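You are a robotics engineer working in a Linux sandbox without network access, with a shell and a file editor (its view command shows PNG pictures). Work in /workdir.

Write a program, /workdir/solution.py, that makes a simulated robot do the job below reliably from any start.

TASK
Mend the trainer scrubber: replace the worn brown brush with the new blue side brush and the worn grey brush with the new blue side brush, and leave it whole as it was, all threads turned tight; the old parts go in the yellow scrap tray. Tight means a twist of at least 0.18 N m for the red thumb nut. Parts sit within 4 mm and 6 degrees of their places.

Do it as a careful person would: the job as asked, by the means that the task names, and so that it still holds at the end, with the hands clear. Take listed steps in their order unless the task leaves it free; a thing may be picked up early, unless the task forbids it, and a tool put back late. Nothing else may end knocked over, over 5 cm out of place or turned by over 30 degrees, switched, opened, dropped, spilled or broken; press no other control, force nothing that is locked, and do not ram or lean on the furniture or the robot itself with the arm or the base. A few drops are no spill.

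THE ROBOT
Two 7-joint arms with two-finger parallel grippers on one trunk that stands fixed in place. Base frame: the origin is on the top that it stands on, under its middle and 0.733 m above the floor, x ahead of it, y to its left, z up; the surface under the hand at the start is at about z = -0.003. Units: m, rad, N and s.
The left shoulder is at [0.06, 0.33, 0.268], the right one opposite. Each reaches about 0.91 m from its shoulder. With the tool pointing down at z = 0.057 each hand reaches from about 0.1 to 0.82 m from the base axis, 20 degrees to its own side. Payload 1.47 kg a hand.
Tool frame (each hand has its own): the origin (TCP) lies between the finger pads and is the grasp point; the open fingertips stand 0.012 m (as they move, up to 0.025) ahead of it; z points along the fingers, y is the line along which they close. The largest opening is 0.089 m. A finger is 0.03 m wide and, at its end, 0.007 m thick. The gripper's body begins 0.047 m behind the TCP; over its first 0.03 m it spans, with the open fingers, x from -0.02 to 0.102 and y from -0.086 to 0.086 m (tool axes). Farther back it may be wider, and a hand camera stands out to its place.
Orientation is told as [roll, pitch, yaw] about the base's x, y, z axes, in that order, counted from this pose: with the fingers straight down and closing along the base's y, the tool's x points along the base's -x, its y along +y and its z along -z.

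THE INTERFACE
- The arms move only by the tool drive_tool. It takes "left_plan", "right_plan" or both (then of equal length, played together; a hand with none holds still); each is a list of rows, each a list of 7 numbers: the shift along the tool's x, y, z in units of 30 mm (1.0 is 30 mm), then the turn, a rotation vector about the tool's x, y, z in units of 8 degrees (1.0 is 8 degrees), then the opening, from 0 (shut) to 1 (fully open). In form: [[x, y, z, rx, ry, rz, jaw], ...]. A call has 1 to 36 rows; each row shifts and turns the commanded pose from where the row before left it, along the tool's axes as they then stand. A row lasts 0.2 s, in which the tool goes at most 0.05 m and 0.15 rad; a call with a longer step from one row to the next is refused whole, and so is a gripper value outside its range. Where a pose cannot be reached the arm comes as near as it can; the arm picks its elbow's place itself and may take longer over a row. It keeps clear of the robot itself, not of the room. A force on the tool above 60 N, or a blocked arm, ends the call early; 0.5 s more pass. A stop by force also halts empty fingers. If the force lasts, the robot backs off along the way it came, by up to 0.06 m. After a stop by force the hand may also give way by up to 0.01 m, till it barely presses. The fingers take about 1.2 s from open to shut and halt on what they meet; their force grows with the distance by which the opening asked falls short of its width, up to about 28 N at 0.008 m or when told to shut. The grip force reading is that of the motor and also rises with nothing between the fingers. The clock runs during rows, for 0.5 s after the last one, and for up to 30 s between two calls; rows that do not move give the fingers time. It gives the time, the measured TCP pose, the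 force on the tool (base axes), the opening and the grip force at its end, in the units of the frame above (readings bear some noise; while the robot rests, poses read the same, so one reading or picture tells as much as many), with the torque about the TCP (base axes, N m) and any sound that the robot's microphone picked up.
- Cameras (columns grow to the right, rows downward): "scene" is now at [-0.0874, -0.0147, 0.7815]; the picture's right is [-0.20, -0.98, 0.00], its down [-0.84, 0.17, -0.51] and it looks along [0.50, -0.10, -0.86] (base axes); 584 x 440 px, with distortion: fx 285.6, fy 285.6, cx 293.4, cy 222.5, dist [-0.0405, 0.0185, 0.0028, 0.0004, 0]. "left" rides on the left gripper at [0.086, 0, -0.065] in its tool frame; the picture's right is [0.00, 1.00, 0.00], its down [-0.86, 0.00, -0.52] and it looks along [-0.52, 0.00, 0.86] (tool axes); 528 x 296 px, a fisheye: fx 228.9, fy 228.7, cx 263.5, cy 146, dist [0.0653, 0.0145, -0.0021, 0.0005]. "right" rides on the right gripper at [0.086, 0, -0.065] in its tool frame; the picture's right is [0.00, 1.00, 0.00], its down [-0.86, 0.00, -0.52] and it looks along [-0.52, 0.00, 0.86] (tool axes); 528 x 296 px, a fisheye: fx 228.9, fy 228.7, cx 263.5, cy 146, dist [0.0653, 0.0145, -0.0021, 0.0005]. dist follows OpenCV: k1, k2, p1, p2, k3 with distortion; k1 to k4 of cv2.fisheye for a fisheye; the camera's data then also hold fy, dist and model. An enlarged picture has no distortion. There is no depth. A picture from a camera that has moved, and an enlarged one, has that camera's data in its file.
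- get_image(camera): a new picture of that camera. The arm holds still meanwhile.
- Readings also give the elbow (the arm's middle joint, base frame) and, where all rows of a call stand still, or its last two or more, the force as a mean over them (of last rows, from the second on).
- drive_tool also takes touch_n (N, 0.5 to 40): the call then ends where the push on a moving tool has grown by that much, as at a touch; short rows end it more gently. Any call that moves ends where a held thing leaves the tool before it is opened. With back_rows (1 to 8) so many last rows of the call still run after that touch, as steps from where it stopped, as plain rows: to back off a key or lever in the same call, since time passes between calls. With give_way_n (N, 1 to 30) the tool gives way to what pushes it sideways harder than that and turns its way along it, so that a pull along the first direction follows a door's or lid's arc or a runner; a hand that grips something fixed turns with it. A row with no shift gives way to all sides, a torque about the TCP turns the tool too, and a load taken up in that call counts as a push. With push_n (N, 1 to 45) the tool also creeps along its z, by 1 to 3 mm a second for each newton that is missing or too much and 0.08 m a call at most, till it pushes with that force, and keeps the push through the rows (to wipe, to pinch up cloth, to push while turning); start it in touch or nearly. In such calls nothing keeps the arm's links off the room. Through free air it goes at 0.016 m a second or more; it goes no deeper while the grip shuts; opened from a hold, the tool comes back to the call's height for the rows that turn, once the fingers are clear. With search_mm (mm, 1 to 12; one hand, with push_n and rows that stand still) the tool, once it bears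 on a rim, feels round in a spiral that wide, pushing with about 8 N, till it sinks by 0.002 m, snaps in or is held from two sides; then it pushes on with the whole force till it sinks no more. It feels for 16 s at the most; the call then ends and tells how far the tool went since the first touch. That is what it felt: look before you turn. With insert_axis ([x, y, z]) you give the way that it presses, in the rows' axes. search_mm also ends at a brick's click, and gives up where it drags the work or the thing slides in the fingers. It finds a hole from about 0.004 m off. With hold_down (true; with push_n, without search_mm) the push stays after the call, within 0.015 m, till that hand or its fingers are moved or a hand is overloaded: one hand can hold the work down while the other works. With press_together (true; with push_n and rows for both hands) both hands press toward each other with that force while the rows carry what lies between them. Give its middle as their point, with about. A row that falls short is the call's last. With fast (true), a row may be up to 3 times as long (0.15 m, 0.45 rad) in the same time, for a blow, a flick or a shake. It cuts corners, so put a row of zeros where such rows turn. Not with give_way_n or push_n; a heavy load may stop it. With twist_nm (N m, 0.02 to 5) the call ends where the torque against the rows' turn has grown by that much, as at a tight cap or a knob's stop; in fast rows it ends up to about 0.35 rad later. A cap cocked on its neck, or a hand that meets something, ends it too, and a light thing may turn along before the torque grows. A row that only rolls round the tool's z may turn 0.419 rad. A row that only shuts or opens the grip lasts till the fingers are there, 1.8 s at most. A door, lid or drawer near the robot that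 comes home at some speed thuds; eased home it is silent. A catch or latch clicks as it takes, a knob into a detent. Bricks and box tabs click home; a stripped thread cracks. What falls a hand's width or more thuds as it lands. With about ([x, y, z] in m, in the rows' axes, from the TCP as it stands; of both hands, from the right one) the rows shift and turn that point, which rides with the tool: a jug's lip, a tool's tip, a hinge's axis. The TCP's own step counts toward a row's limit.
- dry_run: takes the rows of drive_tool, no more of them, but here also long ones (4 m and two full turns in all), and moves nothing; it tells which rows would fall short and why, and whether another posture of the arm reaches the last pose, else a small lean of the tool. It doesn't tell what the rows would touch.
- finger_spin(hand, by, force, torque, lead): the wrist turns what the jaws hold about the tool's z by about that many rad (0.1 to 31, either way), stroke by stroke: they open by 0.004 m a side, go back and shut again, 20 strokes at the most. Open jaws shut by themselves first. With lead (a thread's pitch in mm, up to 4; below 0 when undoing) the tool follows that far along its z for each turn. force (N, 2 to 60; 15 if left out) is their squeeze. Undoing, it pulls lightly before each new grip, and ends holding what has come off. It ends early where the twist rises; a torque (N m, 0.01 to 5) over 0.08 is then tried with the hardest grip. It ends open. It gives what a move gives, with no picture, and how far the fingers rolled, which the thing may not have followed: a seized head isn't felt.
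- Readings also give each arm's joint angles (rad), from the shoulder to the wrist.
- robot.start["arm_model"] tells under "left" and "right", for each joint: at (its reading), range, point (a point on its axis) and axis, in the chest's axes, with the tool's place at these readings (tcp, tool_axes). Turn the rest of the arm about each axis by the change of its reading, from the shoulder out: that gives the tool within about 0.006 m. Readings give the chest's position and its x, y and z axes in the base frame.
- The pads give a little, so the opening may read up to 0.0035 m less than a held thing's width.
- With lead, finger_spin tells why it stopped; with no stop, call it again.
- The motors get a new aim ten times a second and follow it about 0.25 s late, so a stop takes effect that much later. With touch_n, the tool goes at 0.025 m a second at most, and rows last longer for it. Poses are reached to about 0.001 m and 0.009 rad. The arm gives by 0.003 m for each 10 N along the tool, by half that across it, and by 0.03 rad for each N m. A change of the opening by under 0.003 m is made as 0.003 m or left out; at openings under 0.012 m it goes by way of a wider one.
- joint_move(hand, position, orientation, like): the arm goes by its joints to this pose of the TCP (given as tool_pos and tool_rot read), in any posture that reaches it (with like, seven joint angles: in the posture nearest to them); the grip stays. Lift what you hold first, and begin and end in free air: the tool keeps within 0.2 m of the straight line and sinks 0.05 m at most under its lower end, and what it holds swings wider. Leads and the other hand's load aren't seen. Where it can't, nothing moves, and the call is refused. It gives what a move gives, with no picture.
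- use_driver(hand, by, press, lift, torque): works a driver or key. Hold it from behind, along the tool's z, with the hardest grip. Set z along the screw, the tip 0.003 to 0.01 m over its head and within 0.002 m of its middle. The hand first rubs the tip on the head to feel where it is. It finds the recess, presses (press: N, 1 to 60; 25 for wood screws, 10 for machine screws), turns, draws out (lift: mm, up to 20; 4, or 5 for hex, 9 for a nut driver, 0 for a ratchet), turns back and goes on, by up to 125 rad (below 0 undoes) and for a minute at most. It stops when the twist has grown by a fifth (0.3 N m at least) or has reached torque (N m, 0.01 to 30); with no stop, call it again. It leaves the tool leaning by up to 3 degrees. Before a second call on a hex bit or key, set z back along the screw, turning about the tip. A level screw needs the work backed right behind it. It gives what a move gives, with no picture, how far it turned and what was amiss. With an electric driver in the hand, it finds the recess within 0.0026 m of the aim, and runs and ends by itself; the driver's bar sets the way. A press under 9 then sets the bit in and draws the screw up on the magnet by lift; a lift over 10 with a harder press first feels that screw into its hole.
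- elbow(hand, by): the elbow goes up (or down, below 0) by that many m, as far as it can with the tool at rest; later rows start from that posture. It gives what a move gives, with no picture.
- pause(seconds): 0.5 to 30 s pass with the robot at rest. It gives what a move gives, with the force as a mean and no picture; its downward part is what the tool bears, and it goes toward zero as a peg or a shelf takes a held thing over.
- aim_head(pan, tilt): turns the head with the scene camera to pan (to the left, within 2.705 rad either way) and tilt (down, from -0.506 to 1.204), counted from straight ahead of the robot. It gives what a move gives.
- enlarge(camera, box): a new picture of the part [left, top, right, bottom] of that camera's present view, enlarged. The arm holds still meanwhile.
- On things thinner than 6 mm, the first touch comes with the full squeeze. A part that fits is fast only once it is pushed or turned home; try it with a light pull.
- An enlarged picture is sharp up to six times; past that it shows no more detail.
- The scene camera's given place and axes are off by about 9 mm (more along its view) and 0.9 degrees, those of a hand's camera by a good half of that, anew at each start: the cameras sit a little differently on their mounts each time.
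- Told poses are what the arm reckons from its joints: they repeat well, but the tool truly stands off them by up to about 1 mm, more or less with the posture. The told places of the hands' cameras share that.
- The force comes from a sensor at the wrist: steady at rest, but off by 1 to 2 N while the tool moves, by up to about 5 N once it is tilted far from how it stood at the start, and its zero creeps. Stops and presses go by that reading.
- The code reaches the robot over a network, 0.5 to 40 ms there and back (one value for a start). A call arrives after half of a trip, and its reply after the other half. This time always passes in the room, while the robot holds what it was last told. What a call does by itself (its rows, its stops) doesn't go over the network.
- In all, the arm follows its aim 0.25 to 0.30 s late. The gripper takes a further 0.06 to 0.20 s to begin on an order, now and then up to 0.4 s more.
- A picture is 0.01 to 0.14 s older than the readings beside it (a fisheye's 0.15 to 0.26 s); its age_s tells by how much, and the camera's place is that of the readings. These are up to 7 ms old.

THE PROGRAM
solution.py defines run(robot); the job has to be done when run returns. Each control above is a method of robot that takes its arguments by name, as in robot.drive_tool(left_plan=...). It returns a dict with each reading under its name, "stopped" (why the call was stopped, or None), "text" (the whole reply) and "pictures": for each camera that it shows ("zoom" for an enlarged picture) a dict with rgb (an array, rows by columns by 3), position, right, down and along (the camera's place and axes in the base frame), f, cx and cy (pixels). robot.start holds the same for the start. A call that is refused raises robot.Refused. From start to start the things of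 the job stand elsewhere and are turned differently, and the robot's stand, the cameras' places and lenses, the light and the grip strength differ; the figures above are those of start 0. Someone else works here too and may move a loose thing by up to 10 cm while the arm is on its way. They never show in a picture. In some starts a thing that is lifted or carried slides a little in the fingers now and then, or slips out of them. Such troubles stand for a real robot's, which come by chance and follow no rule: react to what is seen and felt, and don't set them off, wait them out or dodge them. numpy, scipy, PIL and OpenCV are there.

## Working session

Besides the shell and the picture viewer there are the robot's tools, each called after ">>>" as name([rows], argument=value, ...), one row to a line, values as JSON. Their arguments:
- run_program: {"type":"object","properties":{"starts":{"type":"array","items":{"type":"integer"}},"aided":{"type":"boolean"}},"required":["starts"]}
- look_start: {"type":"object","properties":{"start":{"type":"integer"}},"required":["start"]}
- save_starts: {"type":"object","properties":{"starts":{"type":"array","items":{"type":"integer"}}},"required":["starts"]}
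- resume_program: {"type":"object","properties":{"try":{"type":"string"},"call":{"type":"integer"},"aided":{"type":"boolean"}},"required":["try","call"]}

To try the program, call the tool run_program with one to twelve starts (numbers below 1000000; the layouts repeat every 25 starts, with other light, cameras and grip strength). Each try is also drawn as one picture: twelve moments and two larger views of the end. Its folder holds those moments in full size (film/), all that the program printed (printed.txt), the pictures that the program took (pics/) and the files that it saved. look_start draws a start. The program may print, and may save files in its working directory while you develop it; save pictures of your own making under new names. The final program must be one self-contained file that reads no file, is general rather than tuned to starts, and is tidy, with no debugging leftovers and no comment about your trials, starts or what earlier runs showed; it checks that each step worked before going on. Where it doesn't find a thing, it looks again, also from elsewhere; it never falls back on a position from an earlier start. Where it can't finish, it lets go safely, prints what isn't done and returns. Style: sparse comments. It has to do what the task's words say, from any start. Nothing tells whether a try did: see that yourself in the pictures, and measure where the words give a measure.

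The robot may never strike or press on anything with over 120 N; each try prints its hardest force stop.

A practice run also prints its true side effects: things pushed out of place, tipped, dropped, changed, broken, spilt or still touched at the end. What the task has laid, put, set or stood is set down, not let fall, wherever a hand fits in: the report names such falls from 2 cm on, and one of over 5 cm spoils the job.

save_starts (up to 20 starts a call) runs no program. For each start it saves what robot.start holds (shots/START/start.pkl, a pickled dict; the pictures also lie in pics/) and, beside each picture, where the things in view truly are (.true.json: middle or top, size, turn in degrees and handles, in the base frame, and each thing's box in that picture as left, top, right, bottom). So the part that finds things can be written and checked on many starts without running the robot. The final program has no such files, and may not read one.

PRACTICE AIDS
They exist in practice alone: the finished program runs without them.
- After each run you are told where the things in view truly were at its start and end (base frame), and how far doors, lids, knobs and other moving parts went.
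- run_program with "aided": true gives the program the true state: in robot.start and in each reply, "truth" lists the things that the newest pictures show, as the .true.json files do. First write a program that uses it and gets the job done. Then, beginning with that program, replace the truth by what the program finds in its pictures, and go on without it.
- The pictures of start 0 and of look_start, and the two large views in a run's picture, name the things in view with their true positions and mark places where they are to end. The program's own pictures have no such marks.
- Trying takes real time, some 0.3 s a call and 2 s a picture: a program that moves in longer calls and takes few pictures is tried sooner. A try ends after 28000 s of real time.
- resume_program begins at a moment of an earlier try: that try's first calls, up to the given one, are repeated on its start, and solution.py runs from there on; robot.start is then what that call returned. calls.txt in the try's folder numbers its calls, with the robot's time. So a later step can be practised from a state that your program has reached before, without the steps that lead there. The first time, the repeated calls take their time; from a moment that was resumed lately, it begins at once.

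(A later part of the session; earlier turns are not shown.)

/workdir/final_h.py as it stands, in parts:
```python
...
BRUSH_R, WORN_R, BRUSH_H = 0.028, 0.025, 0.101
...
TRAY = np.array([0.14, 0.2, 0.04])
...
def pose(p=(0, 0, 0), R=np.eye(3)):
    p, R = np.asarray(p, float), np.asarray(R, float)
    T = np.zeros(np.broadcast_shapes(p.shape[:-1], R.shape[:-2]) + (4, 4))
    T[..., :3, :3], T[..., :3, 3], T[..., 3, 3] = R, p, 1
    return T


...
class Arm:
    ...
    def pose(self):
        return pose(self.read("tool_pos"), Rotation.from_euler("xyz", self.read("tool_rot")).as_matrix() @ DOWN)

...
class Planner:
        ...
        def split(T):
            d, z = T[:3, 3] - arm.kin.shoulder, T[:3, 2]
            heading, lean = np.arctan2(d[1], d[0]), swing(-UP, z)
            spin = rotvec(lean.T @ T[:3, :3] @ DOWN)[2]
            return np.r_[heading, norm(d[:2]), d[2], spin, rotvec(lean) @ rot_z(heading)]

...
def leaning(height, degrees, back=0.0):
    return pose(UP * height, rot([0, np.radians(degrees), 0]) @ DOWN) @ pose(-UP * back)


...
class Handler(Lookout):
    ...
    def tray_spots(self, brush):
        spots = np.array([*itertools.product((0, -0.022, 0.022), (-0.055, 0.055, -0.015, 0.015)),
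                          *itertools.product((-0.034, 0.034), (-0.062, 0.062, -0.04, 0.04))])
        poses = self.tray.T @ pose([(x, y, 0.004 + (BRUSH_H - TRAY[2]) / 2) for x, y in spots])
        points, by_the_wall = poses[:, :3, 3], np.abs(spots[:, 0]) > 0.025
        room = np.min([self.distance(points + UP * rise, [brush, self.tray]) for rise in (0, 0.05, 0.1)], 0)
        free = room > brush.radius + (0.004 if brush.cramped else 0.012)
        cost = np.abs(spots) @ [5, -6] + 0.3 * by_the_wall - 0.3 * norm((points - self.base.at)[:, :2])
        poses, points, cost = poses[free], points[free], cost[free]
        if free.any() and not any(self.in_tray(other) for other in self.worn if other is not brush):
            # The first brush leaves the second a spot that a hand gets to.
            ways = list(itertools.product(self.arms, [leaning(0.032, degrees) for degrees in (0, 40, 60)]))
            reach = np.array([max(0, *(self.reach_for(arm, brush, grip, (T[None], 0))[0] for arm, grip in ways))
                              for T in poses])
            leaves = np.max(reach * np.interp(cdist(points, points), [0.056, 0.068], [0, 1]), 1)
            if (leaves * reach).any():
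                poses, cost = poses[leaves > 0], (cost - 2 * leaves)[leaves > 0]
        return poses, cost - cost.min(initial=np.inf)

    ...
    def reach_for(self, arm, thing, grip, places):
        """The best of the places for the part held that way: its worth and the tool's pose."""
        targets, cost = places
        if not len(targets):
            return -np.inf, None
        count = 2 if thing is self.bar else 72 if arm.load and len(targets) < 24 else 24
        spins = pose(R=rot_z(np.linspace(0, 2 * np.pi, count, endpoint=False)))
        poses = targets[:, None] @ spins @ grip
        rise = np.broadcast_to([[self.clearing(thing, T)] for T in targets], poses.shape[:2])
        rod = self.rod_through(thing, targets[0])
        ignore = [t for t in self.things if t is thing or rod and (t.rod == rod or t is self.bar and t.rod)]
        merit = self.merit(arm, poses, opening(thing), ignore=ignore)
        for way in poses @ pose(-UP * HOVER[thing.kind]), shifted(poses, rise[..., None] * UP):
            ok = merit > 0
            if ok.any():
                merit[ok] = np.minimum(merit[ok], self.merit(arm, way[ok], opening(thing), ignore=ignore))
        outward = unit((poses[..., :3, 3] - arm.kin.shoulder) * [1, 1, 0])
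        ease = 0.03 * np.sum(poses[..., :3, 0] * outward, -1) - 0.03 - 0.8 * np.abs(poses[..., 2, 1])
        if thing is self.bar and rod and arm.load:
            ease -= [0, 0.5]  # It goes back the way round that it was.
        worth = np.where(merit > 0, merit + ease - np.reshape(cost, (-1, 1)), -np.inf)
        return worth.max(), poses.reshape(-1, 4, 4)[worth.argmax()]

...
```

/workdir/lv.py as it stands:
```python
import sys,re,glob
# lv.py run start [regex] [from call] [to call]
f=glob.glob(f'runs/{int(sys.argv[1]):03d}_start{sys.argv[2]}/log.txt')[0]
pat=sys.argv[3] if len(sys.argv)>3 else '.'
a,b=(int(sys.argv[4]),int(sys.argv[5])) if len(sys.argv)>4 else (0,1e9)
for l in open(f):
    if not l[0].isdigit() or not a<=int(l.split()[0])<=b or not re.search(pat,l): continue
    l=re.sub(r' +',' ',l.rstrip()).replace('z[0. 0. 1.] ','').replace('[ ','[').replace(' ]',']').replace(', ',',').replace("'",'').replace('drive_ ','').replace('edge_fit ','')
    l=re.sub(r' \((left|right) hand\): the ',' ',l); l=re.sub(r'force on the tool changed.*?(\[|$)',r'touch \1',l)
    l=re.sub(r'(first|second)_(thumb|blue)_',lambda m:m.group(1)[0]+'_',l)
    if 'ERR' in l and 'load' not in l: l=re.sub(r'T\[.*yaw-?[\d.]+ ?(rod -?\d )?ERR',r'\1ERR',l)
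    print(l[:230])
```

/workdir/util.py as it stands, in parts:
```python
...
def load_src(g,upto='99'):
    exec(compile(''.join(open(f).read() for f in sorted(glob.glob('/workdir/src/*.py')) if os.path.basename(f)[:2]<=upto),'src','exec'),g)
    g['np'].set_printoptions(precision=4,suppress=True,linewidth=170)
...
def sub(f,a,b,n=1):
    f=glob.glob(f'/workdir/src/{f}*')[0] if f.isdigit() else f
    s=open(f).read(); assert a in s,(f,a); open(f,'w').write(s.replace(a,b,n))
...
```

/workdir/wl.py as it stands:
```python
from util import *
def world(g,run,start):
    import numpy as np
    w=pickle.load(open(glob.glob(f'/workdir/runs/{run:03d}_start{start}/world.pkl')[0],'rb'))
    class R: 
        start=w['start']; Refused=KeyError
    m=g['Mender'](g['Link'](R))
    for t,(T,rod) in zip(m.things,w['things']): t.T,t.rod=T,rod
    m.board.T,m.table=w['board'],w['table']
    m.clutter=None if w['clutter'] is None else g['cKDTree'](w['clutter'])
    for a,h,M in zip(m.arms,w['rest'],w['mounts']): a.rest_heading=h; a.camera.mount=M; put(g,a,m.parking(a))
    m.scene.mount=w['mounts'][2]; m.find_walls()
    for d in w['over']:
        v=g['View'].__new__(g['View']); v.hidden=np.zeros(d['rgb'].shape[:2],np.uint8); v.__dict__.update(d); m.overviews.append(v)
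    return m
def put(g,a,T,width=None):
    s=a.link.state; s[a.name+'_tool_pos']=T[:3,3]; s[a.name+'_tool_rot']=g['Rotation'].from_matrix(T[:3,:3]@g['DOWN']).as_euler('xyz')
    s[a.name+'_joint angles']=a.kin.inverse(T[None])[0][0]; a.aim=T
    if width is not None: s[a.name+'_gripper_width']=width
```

View /workdir/runs/063_start316/film.png

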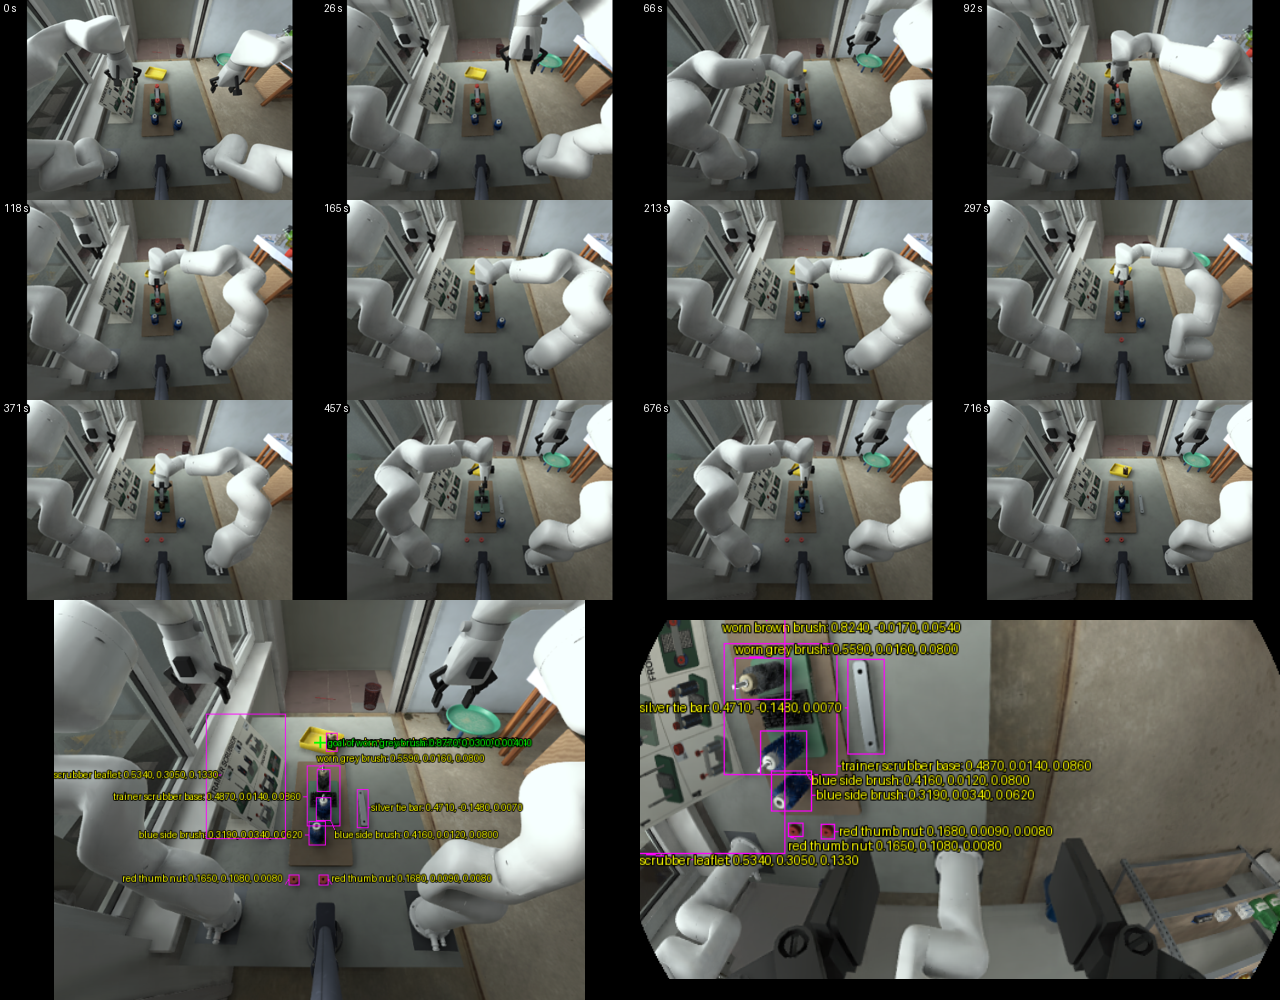

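```bash
cd /workdir; export PYTHONPATH=.:$PYTHONPATH OMP_NUM_THREADS=1; grep -n "def merit" -A48 src/50_world.py; grep -n "^TRAY\|^BRUSH" src/*.py; cat > /tmp/rm.py <<'E'
import sys
from wl import *
load_src(globals())
np.set_printoptions(linewidth=200,precision=2,suppress=True)
for s in map(int,sys.argv[1:]):
    m=world(globals(),64,s)
    print(s,m.tray.at, m.walls)
    b=m.worn[0]
    xs=np.array([-0.034,-0.022,-0.011,0,0.011,0.022,0.034]); ys=np.array([-0.062,-0.04,-0.015,0,0.015,0.04,0.062])
    for arm in m.arms:
      rows=[]
      for deg in (0,40,60,70):
        g=leaning(0.032,deg)
        rows.append(np.array([[max(0,m.reach_for(arm,b,g,((m.tray.T@pose([x,y,0.004+(BRUSH_H-TRAY[2])/2]))[None],0))[0]) for y in ys] for x in xs]))
      print(arm.name)
      for i in range(len(xs)): print(' | '.join(' '.join('%2d'%(v*99) for v in r[i]) for r in rows))
E
python /tmp/rm.py 316 1016
```

```text
127:    def merit(self, arm, poses, width, load=None, ignore=()):
128-        """Above zero for poses that can be taken up, and 1 for those with ample room and reach."""
129-        q, spare, room = self.judge(arm, poses.reshape(-1, 4, 4), width, load, ignore)
130-        stretch = norm((apply(poses.reshape(-1, 4, 4), -0.247 * UP) - arm.kin.shoulder)[:, :2])
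131-        terms = [(room - 0.006) / 0.025, (spare - 0.004) / 0.02, (2.8 - np.abs(q[:, 6])) / 0.5,
132-                 (np.abs(q[:, 5]) - 0.05) / 0.3, (stretch - 0.1) / 0.22]
133-        for T in (T for hand, T in self.shunned if hand is arm):
134-            apart = inv(T) @ poses.reshape(-1, 4, 4)
135-            terms[0][(norm(apart[:, :3, 3]) < 0.04) & (np.trace(apart, axis1=1, axis2=2) > 3.6)] = -1
136-        terms = np.minimum(terms, 1)
137-        return np.where(terms.min(0) > 0, 0.5 * (terms.min(0) + terms.mean(0)), -1).reshape(poses.shape[:-2])
138-
139-    def sweep(self, arm, A, B, extra_turn, straight, step):
140-        """Poses from A to B, on a straight line or round the shoulder."""
141-        def split(T):
142-            d, z = T[:3, 3] - arm.kin.shoulder, T[:3, 2]
143-            heading, lean = np.arctan2(d[1], d[0]), swing(-UP, z)
144-            spin = rotvec(lean.T @ T[:3, :3] @ DOWN)[2]
145-            return np.r_[heading, norm(d[:2]), d[2], spin, rotvec(lean) @ rot_z(heading)]
146-
147-        def poses_at(s):
148-            v = a + s[:, None] * (b - a)
149-            p = arm.kin.shoulder + np.c_[v[:, 1] * np.cos(v[:, 0]), v[:, 1] * np.sin(v[:, 0]), v[:, 2]]
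150-            if straight:
151-                p = A[:3, 3] + s[:, None] * (B[:3, 3] - A[:3, 3])
152-            return pose(p, rot((rot_z(v[:, 0]) @ v[:, 4:, None])[..., 0]) @ rot_z(v[:, 3]) @ DOWN)
153-
154-        a, b = split(A), split(B)
155-        turn = wrap(b[3] - a[3])
156-        b[3] = a[3] + turn - extra_turn * 2 * np.pi * (1 if turn >= 0 else -1)
157-        fine = poses_at(np.linspace(0, 1, 21))
158-        steps = inv(fine[:-1]) @ fine[1:]
159-        n = int(np.ceil(20 * max(norm(steps[:, :3, 3]).max() / step, norm(rotvec(steps[:, :3, :3])).max() / 0.14)))
160-        return poses_at(np.linspace(0, 1, max(n, 1) + 1)[1:])
161-
162-    def raised(self, arm, T, height):
163-        """The pose lifted to that height, and moved toward or from the shoulder as reach and room demand."""
164-        if height <= T[2, 3]:
165-            return T
166-        rise = height - T[2, 3]
167-        inward = unit((arm.kin.shoulder - T[:3, 3]) * [1, 1, 0])
168-        options = shifted(T, UP * rise + np.outer([0, 0.25, -0.25, 0.5, -0.5, 0.8, 1.2], inward * rise))
169-        q, joints, spare = arm.kin.inverse(options)
170-        return options[np.argmax(np.where(spare > 0.008, np.minimum(self.wall_room(options, q, joints), 0.02), -1))]
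171-
172-    def safe_height(self, arm):
173-        """Loose things may have been moved: at this height the hand passes over them all."""
174-        return self.table + 0.16 + (arm.load[0].height * 0.6 if arm.load else 0)
175-
src/10_geom.py:20:BRUSH_R, WORN_R, BRUSH_H = 0.028, 0.025, 0.101
src/10_geom.py:25:TRAY = np.array([0.14, 0.2, 0.04])
316 [0.88 0.03 0.02] [(array([-0.02,  1.  ,  0.  ]), np.float64(0.4587702185715462))]
left
 0  0  0  0  0  0  0 |  0  0  0  0  0  0  0 |  0  0  0  0  0  0  0 |  0  0  0  0  0  0  0
 0  0  0  0  0  0  0 |  0  0  0  0  0  0  0 |  0  0  0  0  0  0  0 |  0  0  0  0  0  0  0
 0  0  0  0  0  0  0 |  0  0  0  0  0  0  0 |  0  0  0  0  0  0  0 |  0  0  0  0  0  0  0
 0  0  0  0  0  0  0 |  0  0  0  0  0  0  0 |  0  0  0  0  0  0  0 |  0  0  0  0  0  0  0
 0  0  0  0  0  0  0 |  0  0  0  0  0  0  0 |  0  0  0  0  0  0  0 |  0  0  0  0  0  0  0
 0  0  0  0  0  0  0 |  0  0  0  0  0  0  0 |  0  0  0  0 34 39 34 |  0  0  0  0  0 31 37
 0  0  0  0  0  0  0 |  0  0 40 47 54 65 73 |  0 39 55 58 58 50 56 |  0  0  0  0 37 52 47
right
 0  0  0  0  0  0  0 |  0  0  0  0  0  0  0 |  0  0  0  0  0  0 31 |  0  0  0  0  0  0  0
 0  0  0  0  0  0  0 |  0  0  0  0  0  0  0 |  0  0  0  0  0  0 48 |  0  0  0  0  0  0 52
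 0  0  0  0  0  0  0 |  0  0  0  0  0  0 41 |  0  0  0  0  0 38 64 |  0  0  0  0  0 42 85
 0  0  0  0  0  0  0 |  0  0  0  0  0  0 65 |  0  0  0  0  0 52 80 |  0  0  0  0  0 74 97
 0  0  0  0  0  0  0 |  0  0  0  0  0 47 81 |  0  0  0  0 36 67 82 |  0  0  0  0 47 97 97
 0  0  0  0  0  0  0 |  0  0  0  0  0 71 90 |  0  0  0  0 48 73 97 |  0  0  0 29 51 89 97
 0  0  0  0  0  0  0 |  0  0  0  0 46 83 98 |  0  0  0 39 60 88 97 |  0  0  0 40 64 96 97
1016 [0.88 0.03 0.02] [(array([-0.02,  1.  ,  0.  ]), np.float64(0.4589442963097362)), (array([ 0.02, -1.  , -0.  ]), np.float64(1.2289141851578846))]
left
 0  0  0  0  0  0  0 | 72 62 48 39  0  0  0 | 51 53 58 59 51  0  0 | 49 50  0  0  0  0  0
 0  0  0  0  0  0  0 |  0  0  0  0  0  0  0 | 34 43 34  0  0  0  0 | 39 32  0  0  0  0  0
 0  0  0  0  0  0  0 |  0  0  0  0  0  0  0 |  0  0  0  0  0  0  0 |  0  0  0  0  0  0  0
 0  0  0  0  0  0  0 |  0  0  0  0  0  0  0 |  0  0  0  0  0  0  0 |  0  0  0  0  0  0  0
 0  0  0  0  0  0  0 |  0  0  0  0  0  0  0 |  0  0  0  0  0  0  0 |  0  0  0  0  0  0  0
 0  0  0  0  0  0  0 |  0  0  0  0  0  0  0 |  0  0  0  0  0  0  0 |  0  0  0  0  0  0  0
 0  0  0  0  0  0  0 |  0  0  0  0  0  0  0 |  0  0  0  0  0  0  0 |  0  0  0  0  0  0  0
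right
 0  0  0  0  0  0  0 | 98 81 45  0  0  0  0 | 97 89 57 39  0  0  0 | 97 96 62 40  0  0  0
 0  0  0  0  0  0  0 | 91 71  0  0  0  0  0 | 97 71 47  0  0  0  0 | 97 81 46  0  0  0  0
 0  0  0  0  0  0  0 | 80 47  0  0  0  0  0 | 80 66 36  0  0  0  0 | 97 97 46  0  0  0  0
 0  0  0  0  0  0  0 | 66  0  0  0  0  0  0 | 79 52  0  0  0  0  0 | 97 76  0  0  0  0  0
 0  0  0  0  0  0  0 | 42  0  0  0  0  0  0 | 64 38  0  0  0  0  0 | 89 46  0  0  0  0  0
 0  0  0  0  0  0  0 |  0  0  0  0  0  0  0 | 49  0  0  0  0  0  0 | 58  0  0  0  0  0  0
 0  0  0  0  0  0  0 |  0  0  0  0  0  0  0 | 32  0  0  0  0  0  0 |  0  0  0  0  0  0  0
```

```bash
cd /workdir; export PYTHONPATH=.:$PYTHONPATH OMP_NUM_THREADS=1; cp -r src src_bak_064; python - <<'E'
from util import *
sub('70','''        spots = np.array([*itertools.product((0, -0.022, 0.022), (-0.055, 0.055, -0.015, 0.015)),
                          *itertools.product((-0.034, 0.034), (-0.062, 0.062, -0.04, 0.04))])
''','''        spots = np.array([*itertools.product((0, -0.022, 0.022), (-0.055, 0.055, -0.015, 0.015)),
                          *itertools.product((-0.034, 0.034), (-0.062, 0.062, -0.04, 0.04, -0.01, 0.01)),
                          *itertools.product((-0.014, 0.014), (-0.062, 0.062))])
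''')
sub('70','np.abs(spots[:, 0]) > 0.025\n','np.any(np.abs(spots) > [0.025, 0.06], 1)\n')
sub('70','72 if arm.load and len(targets) < 24 else 24','72 if arm.load else 24')
E
sed -i 's/^ws\[96\]=/ws[91]=(64,316);ws[92]=(64,291);ws[93]=(64,1016);ws[94]=(64,1041);ws[96]=/' /tmp/reg.py; time python /tmp/reg.py src
```

```text
(35, 101) r0.9 l0.8 l0.9 r1.0[0.    0.055] C -- l1.0[ 0.    -0.055] r1.0 l1.0 r1.0 l1.0
(35, 109) r0.9 r0.8 l0.9 l1.0[-0.    -0.055] r1.0 l1.0[-0.     0.055] C -- l1.0 r1.0 r1.0
(40, 210) r0.9 r0.8 r0.9 r-0.4[ 0.034 -0.062] l1.0 C r-0.0[-0.034 -0.062] r0.3 r1.0 r1.0 r0.9
(43, 218) r0.9 l0.8 r0.8 r1.0[ 0.    -0.055] l1.0 l0.7[-0.022  0.055] l1.0 r1.0 r1.0 l1.0
(49, 257) l0.8 l0.8 r0.9 l1.0[0.    0.055] r1.0 r1.0[ 0.    -0.055] l1.0 r1.0 l1.0 l1.0
(49, 258) r0.9 r0.7 r0.7 r1.0[-0.    -0.055] l1.0 r1.0[0.    0.055] r1.0 r0.9 l1.0 r1.0
(53, 266) l0.8 l0.8 r0.9 r0.2[ 0.    -0.055] l1.0 l-0.1[-0.022  0.015] r1.0 r1.0 l1.0 l1.0
(53, 270) r0.9 r0.8 r0.9 r1.0[-0.034 -0.062] r1.0 r0.7[ 0.034 -0.062] r1.0 r1.0 r1.0 r1.0
(56, 266) l0.8 l0.8 r0.9 r0.0[ 0.    -0.055] l1.0 l-0.2[-0.034  0.04 ] r1.0 r1.0 l1.0 l1.0
(56, 270) r0.9 r0.8 r0.9 r1.0[-0.034 -0.062] r1.0 r0.7[ 0.034 -0.062] r1.0 r1.0 r1.0 r1.0
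(57, 270) r0.9 r0.8 r0.9 l0.8[ 0.034 -0.062] r1.0 r0.7[-0.034 -0.062] r1.0 r1.0 r1.0 r1.0
(59, 279) r0.9 r0.8 r0.8 l0.2[0.022 0.055] r1.0 l0.6[ 0.022 -0.055] C -- r1.0 l1.0 r1.0
(59, 280) l0.9 r0.6 r0.7 r1.0[0.    0.055] r0.8 r1.0[ 0.    -0.055] C -- r0.8 l1.0 r0.9
(61, 287) r0.9 r0.8 l0.6 r1.0[ 0.    -0.055] l0.8 l1.0[-0.     0.055] C -- l0.9 r1.0 r1.0
(64, 291) l0.8 l0.8 r0.9 r-0.1[-0.034  0.062] l1.0 r0.5[0.034 0.062] r1.0 r1.0 l1.0 l1.0
(64, 316) l0.8 l0.8 r0.9 r-0.1[0.    0.055] l1.0 l-0.2[ 0.034 -0.01 ] r1.0 r1.0 l1.0 l1.0
(64, 1016) l0.8 l0.8 r0.9 r-0.1[ 0.034 -0.062] l1.0 r0.5[-0.034 -0.062] r1.0 r1.0 l1.0 l1.0
(64, 1041) l0.8 l0.8 r0.9 r0.2[ 0.    -0.055] l1.0 l-0.1[-0.022  0.015] r1.0 r1.0 l1.0 l1.0
real	0m59.427s
user	1m54.994s
sys	0m1.069s
```

```bash
cd /workdir; cat src/*.py > solution.py; python lint.py; cp solution.py final_i.py; wc solution.py
```

```text
unused local bar_edges {'eye'}
unused def run
undefined set()
  2143  12536 104597 solution.py
```

>>> run_program(starts=[341,366,391,320,345,335])

```text
start 341: the program ran to its end; ended at 928 s after 595 calls; force stops 0; side effects: none; picture: runs/065_start341/film.png
truly, at the start (base frame, m): trainer scrubber base middle [0.487, 0.014, 0.086], turned 1.0 degrees; silver tie bar middle [0.487, 0.014, 0.14], turned 1.0 degrees; blue side brush middle [0.278, -0.128, 0.05], turned -127.0 degrees; blue side brush middle [0.319, 0.034, 0.062], turned -173.0 degrees; red thumb nut middle [0.415, 0.013, 0.159], turned -49.0 degrees; red thumb nut middle [0.559, 0.016, 0.157], turned 153.0 degrees; worn brown brush middle [0.415, 0.013, 0.08], turned 1.0 degrees; worn grey brush middle [0.559, 0.016, 0.08], turned 1.0 degrees; scrap tray top [0.877, 0.03, 0.004], turned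 -20.0 degrees; scrubber leaflet middle [0.534, 0.305, 0.133], turned 0.0 degrees; scrubber work board middle [0.477, 0.024, 0.006], turned 1.0 degrees
truly, at the end (base frame, m): trainer scrubber base middle [0.487, 0.014, 0.086], turned 1.0 degrees; silver tie bar middle [0.488, 0.014, 0.14], turned 1.0 degrees; blue side brush middle [0.416, 0.012, 0.08], turned -109.0 degrees; blue side brush middle [0.56, 0.016, 0.08], turned 92.0 degrees; red thumb nut middle [0.415, 0.012, 0.156], turned 103.0 degrees; red thumb nut middle [0.559, 0.016, 0.156], turned 70.0 degrees; worn brown brush middle [0.887, -0.04, 0.054], turned -91.0 degrees; worn grey brush middle [0.827, -0.019, 0.054], turned -99.0 degrees; scrap tray top [0.877, 0.03, 0.004], turned -20.0 degrees; scrubber leaflet middle [0.534, 0.305, 0.133], turned 0.0 degrees
The scrubber is mended.

start 366: the program ran to its end; ended at 1922 s after 1165 calls; force stops 0; side effects: none; picture: runs/065_start366/film.png
truly, at the start (base frame, m): trainer scrubber base middle [0.487, 0.014, 0.086], turned 1.0 degrees; silver tie bar middle [0.487, 0.014, 0.14], turned 1.0 degrees; blue side brush middle [0.278, -0.128, 0.05], turned -127.0 degrees; blue side brush middle [0.319, 0.034, 0.062], turned -173.0 degrees; red thumb nut middle [0.415, 0.013, 0.159], turned -49.0 degrees; red thumb nut middle [0.559, 0.016, 0.157], turned 153.0 degrees; worn brown brush middle [0.415, 0.013, 0.08], turned 1.0 degrees; worn grey brush middle [0.559, 0.016, 0.08], turned 1.0 degrees; scrap tray top [0.877, 0.03, 0.004], turned -20.0 degrees; scrubber leaflet middle [0.534, 0.305, 0.133], turned 0.0 degrees; scrubber work board middle [0.477, 0.024, 0.006], turned 1.0 degrees
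truly, at the end (base frame, m): trainer scrubber base middle [0.487, 0.014, 0.086], turned 1.0 degrees; silver tie bar middle [0.471, -0.147, 0.007], turned 1.0 degrees; blue side brush middle [0.278, -0.128, 0.05], turned -127.0 degrees; blue side brush middle [0.415, 0.013, 0.08], turned -168.0 degrees; red thumb nut middle [0.168, 0.009, 0.008], turned 142.0 degrees; red thumb nut middle [0.224, 0.171, 0.008], turned 122.0 degrees; worn brown brush middle [0.858, -0.024, 0.054], turned -100.0 degrees; worn grey brush middle [0.652, -0.142, 0.05], turned -69.0 degrees; scrap tray top [0.877, 0.03, 0.004], turned -20.0 degrees; scrubber leaflet middle [0.535, 0.298, 0.133], turned 0.0 degrees
Stopped: the worn grey brush could not be picked up. Not done: put the worn grey brush in the tray; fit the second blue brush; put the tie bar back; screw the first thumb nut on tight; screw the second thumb nut on tight.

start 391: the program ran to its end; ended at 941 s after 605 calls; force stops 0; side effects: none; picture: runs/065_start391/film.png
truly, at the start (base frame, m): trainer scrubber base middle [0.487, 0.014, 0.086], turned 1.0 degrees; silver tie bar middle [0.487, 0.014, 0.14], turned 1.0 degrees; blue side brush middle [0.278, -0.128, 0.05], turned -127.0 degrees; blue side brush middle [0.319, 0.034, 0.062], turned -173.0 degrees; red thumb nut middle [0.415, 0.013, 0.159], turned -49.0 degrees; red thumb nut middle [0.559, 0.016, 0.157], turned 153.0 degrees; worn brown brush middle [0.415, 0.013, 0.08], turned 1.0 degrees; worn grey brush middle [0.559, 0.016, 0.08], turned 1.0 degrees; scrap tray top [0.877, 0.03, 0.004], turned -20.0 degrees; scrubber leaflet middle [0.534, 0.305, 0.133], turned 0.0 degrees; scrubber work board middle [0.477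, 0.024, 0.006], turned 1.0 degrees
truly, at the end (base frame, m): trainer scrubber base middle [0.488, 0.014, 0.086], turned 1.0 degrees; silver tie bar middle [0.487, 0.014, 0.14], turned 1.0 degrees; blue side brush middle [0.56, 0.016, 0.08], turned -82.0 degrees; blue side brush middle [0.416, 0.013, 0.08], turned -161.0 degrees; red thumb nut middle [0.416, 0.013, 0.156], turned 158.0 degrees; red thumb nut middle [0.56, 0.016, 0.156], turned 78.0 degrees; worn brown brush middle [0.859, -0.021, 0.054], turned -101.0 degrees; worn grey brush middle [0.86, 0.078, 0.054], turned -16.0 degrees; scrap tray top [0.877, 0.03, 0.004], turned -20.0 degrees; scrubber leaflet middle [0.534, 0.305, 0.133], turned 0.0 degrees
The scrubber is mended.

start 320: the simulator could not run this start; take another

start 345: the program ran to its end; ended at 934 s after 608 calls; force stops 0; side effects: none; picture: runs/065_start345/film.png
truly, at the start (base frame, m): trainer scrubber base middle [0.403, 0.035, 0.078], turned 3.0 degrees; silver tie bar middle [0.403, 0.035, 0.132], turned 3.0 degrees; blue side brush middle [0.193, -0.04, 0.054], turned 89.0 degrees; blue side brush middle [0.187, 0.101, 0.054], turned 107.0 degrees; red thumb nut middle [0.331, 0.031, 0.149], turned -108.0 degrees; red thumb nut middle [0.475, 0.039, 0.148], turned 3.0 degrees; worn brown brush middle [0.331, 0.031, 0.072], turned 3.0 degrees; worn grey brush middle [0.475, 0.039, 0.072], turned 3.0 degrees; scrap tray top [0.789, 0.054, -0.004], turned -17.0 degrees; scrubber work board middle [0.392, 0.045, -0.002], turned 3.0 degrees
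truly, at the end (base frame, m): trainer scrubber base middle [0.403, 0.035, 0.078], turned 3.0 degrees; silver tie bar middle [0.403, 0.035, 0.132], turned 3.0 degrees; blue side brush middle [0.475, 0.039, 0.072], turned 134.0 degrees; blue side brush middle [0.331, 0.032, 0.072], turned 87.0 degrees; red thumb nut middle [0.331, 0.032, 0.148], turned -76.0 degrees; red thumb nut middle [0.475, 0.039, 0.148], turned -69.0 degrees; worn brown brush middle [0.773, 0.0, 0.046], turned -67.0 degrees; worn grey brush middle [0.793, 0.067, 0.046], turned 108.0 degrees; scrap tray top [0.789, 0.054, -0.004], turned -17.0 degrees; scrubber leaflet middle [0.653, 0.435, 0.065], turned -160.0 degrees
The scrubber is mended.

start 335: the program ran to its end; ended at 912 s after 580 calls; force stops 0; side effects: none; picture: runs/065_start335/film.png
truly, at the start (base frame, m): trainer scrubber base middle [0.414, 0.026, 0.083], turned 6.0 degrees; silver tie bar middle [0.414, 0.026, 0.137], turned 6.0 degrees; blue side brush middle [0.208, -0.094, 0.059], turned -8.0 degrees; blue side brush middle [0.265, 0.016, 0.059], turned -109.0 degrees; red thumb nut middle [0.342, 0.019, 0.154], turned 67.0 degrees; red thumb nut middle [0.485, 0.034, 0.154], turned -163.0 degrees; worn brown brush middle [0.342, 0.019, 0.077], turned 6.0 degrees; worn grey brush middle [0.485, 0.034, 0.077], turned 6.0 degrees; scrap tray top [0.831, 0.099, 0.0], turned 15.0 degrees; scrubber work board middle [0.403, 0.035, 0.002], turned 6.0 degrees
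truly, at the end (base frame, m): trainer scrubber base middle [0.413, 0.026, 0.083], turned 6.0 degrees; silver tie bar middle [0.413, 0.025, 0.137], turned 6.0 degrees; blue side brush middle [0.341, 0.018, 0.077], turned 47.0 degrees; blue side brush middle [0.485, 0.034, 0.077], turned 130.0 degrees; red thumb nut middle [0.342, 0.019, 0.153], turned 91.0 degrees; red thumb nut middle [0.485, 0.033, 0.153], turned -127.0 degrees; worn brown brush middle [0.796, 0.147, 0.051], turned 150.0 degrees; worn grey brush middle [0.847, 0.043, 0.051], turned 40.0 degrees; scrap tray top [0.831, 0.099, 0.0], turned 15.0 degrees
The scrubber is mended.
```

```bash
cd /workdir; cat src/*.py exp/dbg.py > solution.py; python -c "import solution"; rm -f log.txt; grep -n -i "stopp\|blocked" runs/065_start366/calls.txt | cut -c1-200 | head -20; head -5 runs/065_start366/calls.txt | cut -c1-200
```

```text
1 1.3 s drive_tool
2 2.9 s drive_tool
3 4.0 s pause
4 4.0 s get_image
5 4.2 s get_image
```

>>> run_program(starts=[366], aided=true)

```text
start 366: the program ran to its end; ended at 969 s after 614 calls; force stops 0; side effects: none; picture: runs/066_start366/film.png
truly, at the start (base frame, m): trainer scrubber base middle [0.487, 0.014, 0.086], turned 1.0 degrees; silver tie bar middle [0.487, 0.014, 0.14], turned 1.0 degrees; blue side brush middle [0.278, -0.128, 0.05], turned -127.0 degrees; blue side brush middle [0.319, 0.034, 0.062], turned -173.0 degrees; red thumb nut middle [0.415, 0.013, 0.159], turned -49.0 degrees; red thumb nut middle [0.559, 0.016, 0.157], turned 153.0 degrees; worn brown brush middle [0.415, 0.013, 0.08], turned 1.0 degrees; worn grey brush middle [0.559, 0.016, 0.08], turned 1.0 degrees; scrap tray top [0.877, 0.03, 0.004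], turned -20.0 degrees; scrubber leaflet middle [0.534, 0.305, 0.133], turned 0.0 degrees; scrubber work board middle [0.477, 0.024, 0.006], turned 1.0 degrees
truly, at the end (base frame, m): trainer scrubber base middle [0.487, 0.014, 0.086], turned 1.0 degrees; silver tie bar middle [0.488, 0.013, 0.14], turned 1.0 degrees; blue side brush middle [0.559, 0.015, 0.08], turned -97.0 degrees; blue side brush middle [0.416, 0.012, 0.08], turned -168.0 degrees; red thumb nut middle [0.415, 0.012, 0.156], turned 143.0 degrees; red thumb nut middle [0.559, 0.016, 0.156], turned 66.0 degrees; worn brown brush middle [0.857, -0.025, 0.054], turned -100.0 degrees; worn grey brush middle [0.858, 0.079, 0.054], turned -14.0 degrees; scrap tray top [0.877, 0.03, 0.004], turned -20.0 degrees; scrubber leaflet middle [0.534, 0.305, 0.133], turned 0.0 degrees
The scrubber is mended.
```

View /workdir/runs/065_start366/film.png

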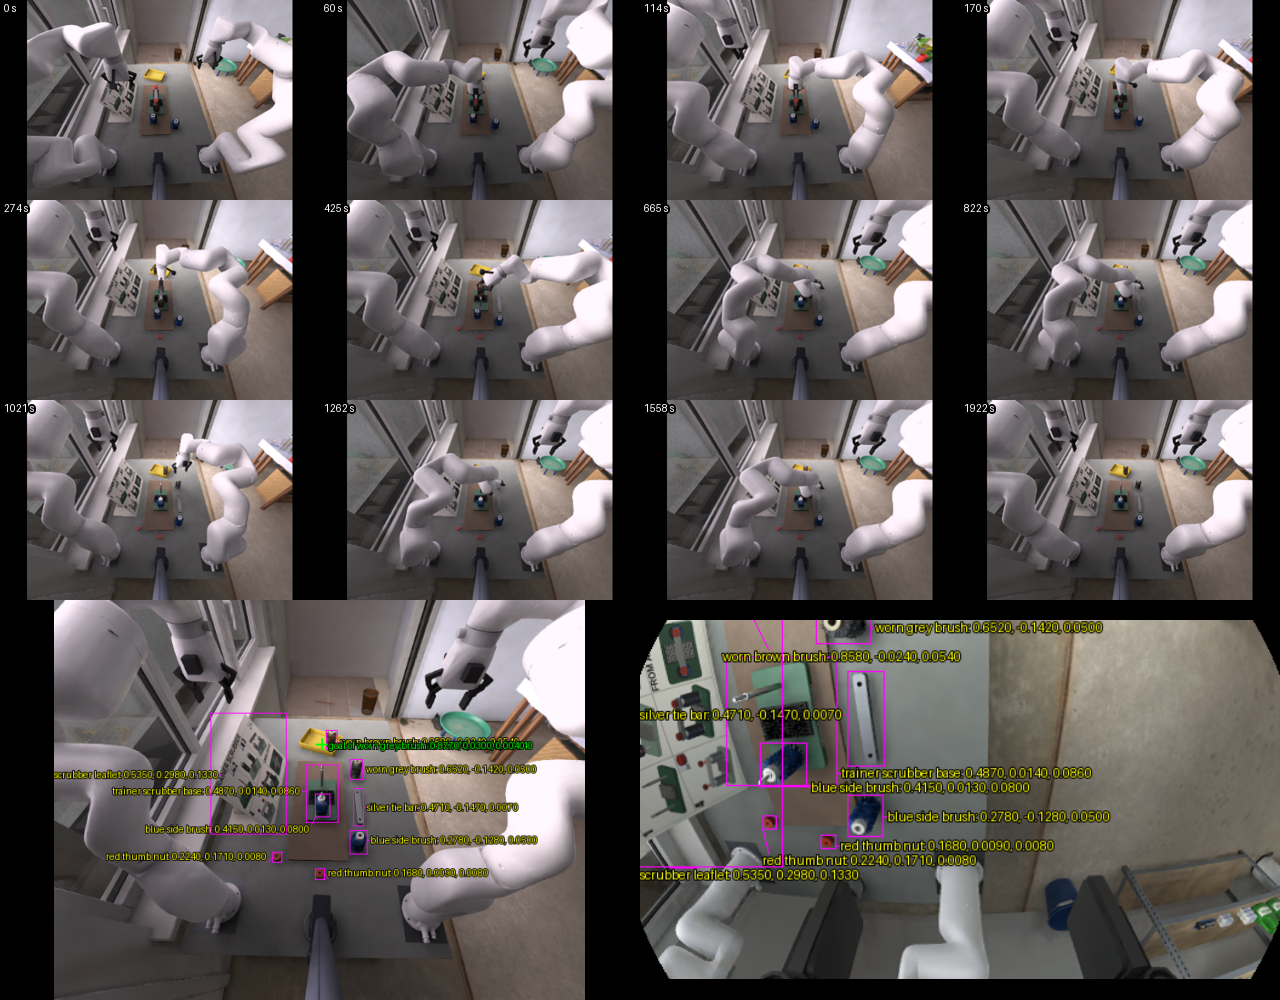

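```bash
cd /workdir; export PYTHONPATH=.:$PYTHONPATH OMP_NUM_THREADS=1; awk '$2>560 && $2<1050 {printf "%s:%s:%s ", $1,int($2),substr($4,1,3)}' runs/065_start366/calls.txt; echo; ls runs/065_start366/pics | wc -l; python - <<'E'
import glob,json,re,numpy as np
for f in sorted(glob.glob('/workdir/runs/065_start366/pics/*.json'),key=lambda f:int(re.findall(r'/(\d+)_[a-z]+\.',f)[-1])):
    n=int(re.findall(r'/(\d+)_[a-z]+\.',f)[-1])
    if 390<n<560 and 'zoom' not in f:
        d=json.load(open(f)); print(f.split('/')[-1][:-5],np.round(d['position'],2),np.round(d['along'],2))
E
cat mkres.py; python lv.py 66 366 'fetch|carry|set_aside|put_in|!!|pick_up' | cut -c1-190 | tail -42 | head -30
```

```text
361:561:dri 362:563:dri 363:569:dri 364:573:dri 365:575:pau 366:591:dri 367:595:dri 368:598:elb 369:599:pau 370:599:enl 371:600:dri 372:602:dri 373:604:dri 374:605:pau 375:605:enl 376:606:dri 377:607:dri 378:609:dri 379:610:pau 380:610:enl 381:614:dri 382:615:pau 383:615:enl 384:616:enl 385:616:enl 386:620:dri 387:621:pau 388:621:get 389:630:enl 390:631:enl 391:632:enl 392:636:dri 393:637:pau 394:637:enl 395:639:dri 396:640:pau 397:640:enl 398:640:enl 399:641:get 400:645:dri 401:647:dri 402:649:pau 403:649:enl 404:651:dri 405:655:dri 406:656:pau 407:656:enl 408:662:dri 409:664:dri 410:666:pau 411:666:enl 412:666:enl 413:666:enl 414:667:get 415:667:enl 416:667:enl 417:668:enl 418:674:dri 419:677:dri 420:678:pau 421:678:enl 422:681:dri 423:688:dri 424:689:dri 425:691:pau 426:691:enl 427:691:enl 428:691:enl 429:692:get 430:692:enl 431:692:enl 432:693:enl 433:699:dri 434:702:dri 435:703:pau 436:704:enl 437:707:dri 438:714:dri 439:716:dri 440:717:pau 441:717:enl 442:717:enl 443:718:enl 444:718:get 445:718:enl 446:718:enl 447:719:enl 448:725:dri 449:729:dri 450:730:pau 451:730:enl 452:734:dri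 453:740:dri 454:742:dri 455:743:pau 456:743:enl 457:743:enl 458:744:enl 459:744:get 460:744:enl 461:745:enl 462:745:enl 463:752:dri 464:755:dri 465:756:pau 466:756:enl 467:759:dri 468:766:dri 469:768:dri 470:768:dri 471:769:pau 472:769:enl 473:770:enl 474:770:enl 475:770:get 476:771:enl 477:771:enl 478:771:enl 479:778:dri 480:781:dri 481:782:pau 482:782:enl 483:785:dri 484:791:dri 485:793:dri 486:794:pau 487:794:enl 488:795:enl 489:795:enl 490:795:get 491:796:enl 492:796:enl 493:796:enl 494:803:dri 495:806:dri 496:807:pau 497:807:enl 498:811:dri 499:817:dri 500:819:dri 501:820:pau 502:820:enl 503:820:enl 504:821:enl 505:821:get 506:821:enl 507:821:enl 508:822:enl 509:829:dri 510:831:dri 511:832:pau 512:832:enl 513:836:dri 514:842:dri 515:844:dri 516:845:pau 517:845:enl 518:845:enl 519:846:enl 520:846:get 521:846:enl 522:847:enl 523:847:enl 524:854:dri 525:857:dri 526:858:pau 527:858:enl 528:861:dri 529:868:dri 530:869:dri 531:871:pau 532:871:enl 533:871:enl 534:871:enl 535:872:get 536:872:enl 537:872:enl 538:873:enl 539:879:dri 540:882:dri 541:883:pau 542:883:enl 543:887:dri 544:893:dri 545:895:dri 546:896:dri 547:897:pau 548:897:enl 549:897:enl 550:898:enl 551:898:get 552:898:enl 553:898:enl 554:899:enl 555:906:dri 556:909:dri 557:910:pau 558:910:enl 559:913:dri 560:919:dri 561:921:dri 562:922:pau 563:922:enl 564:923:enl 565:923:enl 566:923:get 567:924:enl 568:924:enl 569:924:enl 570:931:dri 571:934:dri 572:935:pau 573:935:enl 574:939:dri 575:945:dri 576:947:dri 577:948:dri 578:949:pau 579:949:enl 580:949:enl 581:950:enl 582:950:get 583:950:enl 584:950:enl 585:951:enl 586:957:dri 587:961:dri 588:962:pau 589:962:enl 590:964:pau 591:965:dri 592:967:dri 593:969:pau 594:969:enl 595:969:enl 596:969:enl 597:973:dri 598:979:dri 599:981:dri 600:982:pau 601:983:enl 602:983:enl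 603:983:enl 604:983:get 605:984:enl 606:984:enl 607:984:enl 608:991:dri 609:994:dri 610:995:pau 611:995:enl 612:999:dri 613:1006:dri 614:1008:dri 615:1009:pau 616:1009:enl 617:1010:enl 618:1010:enl 619:1010:get 620:1011:enl 621:1011:enl 622:1011:enl 623:1018:dri 624:1021:dri 625:1022:pau 626:1022:enl 627:1025:dri 628:1031:dri 629:1033:dri 630:1034:pau 631:1034:enl 632:1035:enl 633:1035:enl 634:1035:get 635:1036:enl 636:1036:enl 637:1036:enl 638:1043:dri 639:1046:dri 640:1047:pau 641:1047:enl 
988
433_left [ 0.53 -0.21  0.33] [-0.33  0.39 -0.86]
445_left [0.8  0.09 0.28] [ 0.05 -0.02 -1.  ]
461_left [ 0.5  -0.07  0.08] [ 0.92 -0.4   0.02]
476_left [ 0.5  -0.07  0.08] [ 0.92 -0.4   0.03]
492_left [ 0.5  -0.07  0.08] [ 0.92 -0.4   0.03]
508_left [ 0.5  -0.07  0.08] [ 0.92 -0.4   0.03]
524_left [ 0.5  -0.07  0.08] [ 0.92 -0.4   0.03]
540_left [ 0.5  -0.07  0.08] [ 0.92 -0.4   0.03]
555_left [ 0.5  -0.07  0.08] [ 0.92 -0.4   0.03]
import sys,pickle,base64,glob
run,start,code=sys.argv[1:4]
w=pickle.load(open(f'runs/{int(run):03d}_start{start}/world.pkl','rb')); del w['over']; w['start'].pop('truth',0)
import numpy as np,zlib
for p in w['start']['pictures'].values():
    a=np.array(p['rgb']); f=a.reshape(-1,3); f=f[np.ptp(f.astype(int),axis=1)<25]; a[:]=np.median(f,0); p['rgb']=a
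s=''.join(open(f).read() for f in sorted(glob.glob('src/*.py'))+['exp/dbg.py'])
s+='''
import base64,zlib
def run(robot):
    w=pickle.loads(zlib.decompress(base64.b64decode(%r)))
    class R: start=w['start']
    m=Mender(Link(R)); m.link.robot=robot; m.link('pause',seconds=0.5)
    for a in m.arms: a.aim=a.pose; a.jaw=a.width
    for t,(T,rod) in zip(m.things,w['things']): t.T,t.rod=T,rod
    m.board.T,m.table=w['board'],w['table']
    m.clutter=None if w['clutter'] is None else cKDTree(w['clutter'])
    for a,h,M in zip(m.arms,w['rest'],w['mounts']): a.rest_heading=h; a.camera.mount=M
    m.scene.mount=w['mounts'][2]; m.find_walls()
%s
'''%(base64.b64encode(zlib.compress(pickle.dumps(w))),'\n'.join('    '+l for l in code.split('\n')))
open('solution.py','w').write(s)
41 50s !! WALLGAP left 0.022 [1.042 -0.192 -0.134]
155 228s > set_aside right
155 228s > carry right (arr(24,4,4),arr(24,)) 0.03
157 237s < carry = T[0.1677 0.0086 0.0089] z[0. -0. 1.] yaw-109.0
221 337s > set_aside right
221 337s > carry right (arr(24,4,4),arr(24,)) 0.03
224 348s < carry = T[0.225 0.1695 0.0089] z[0. -0. 1.] yaw-109.0
236 360s > fetch tie_bar free_spots
242 365s > pick_up tie_bar right T[0. 0. 0.0194] z[0. 0. -1.] yaw180.0 T[0.4871 0.0134 0.1603] z[0. 0. -1.] yaw1.3
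253 382s < fetch = right
253 382s > set_aside right
253 382s > carry right (arr(24,4,4),arr(24,)) 0.03
255 389s < carry = T[0.4708 -0.147 0.0079] yaw1.3
267 401s > fetch worn_brown_brush tray_spots
272 408s > pick_up worn_brown_brush right T[0. 0. 0.032] z[-0.766 0. -0.643] yaw180.0 T[0.4152 0.0117 0.1129] z[-0.216 0.735 -0.643] yaw106.4
281 428s < fetch = right
281 428s > put_in_tray right
281 428s > carry right (arr(28,4,4),arr(28,)) 0.06
283 438s < carry = T[0.8575 -0.025 0.0549] yaw-175.7
296 453s > fetch f_brush <lambda>
302 458s > pick_up f_brush right T[0. 0. 0.037] z[0. 0. -1.] yaw180.0 T[0.3186 0.0338 0.1006] z[0.005 0.005 -1.] yaw41.8
313 473s < fetch = right
328 495s > fetch worn_grey_brush tray_spots
334 504s > pick_up worn_grey_brush left T[0. 0. 0.032] z[-0.643 0. -0.766] yaw180.0 T[0.5583 0.0147 0.1129] z[0.643 0.013 -0.766] yaw1.1
345 526s < fetch = left
345 526s > put_in_tray left
345 526s > carry left (arr(14,4,4),arr(14,)) 0.06
348 534s < carry = T[0.8577 0.078 0.0549] yaw164.8
361 548s > fetch s_brush <lambda>
367 554s > pick_up s_brush left T[0. 0. 0.037] z[0. 0. -1.] yaw180.0 T[0.2783 -0.1281 0.0881] z[0.003 0.003 -1.] yaw-64.2
```

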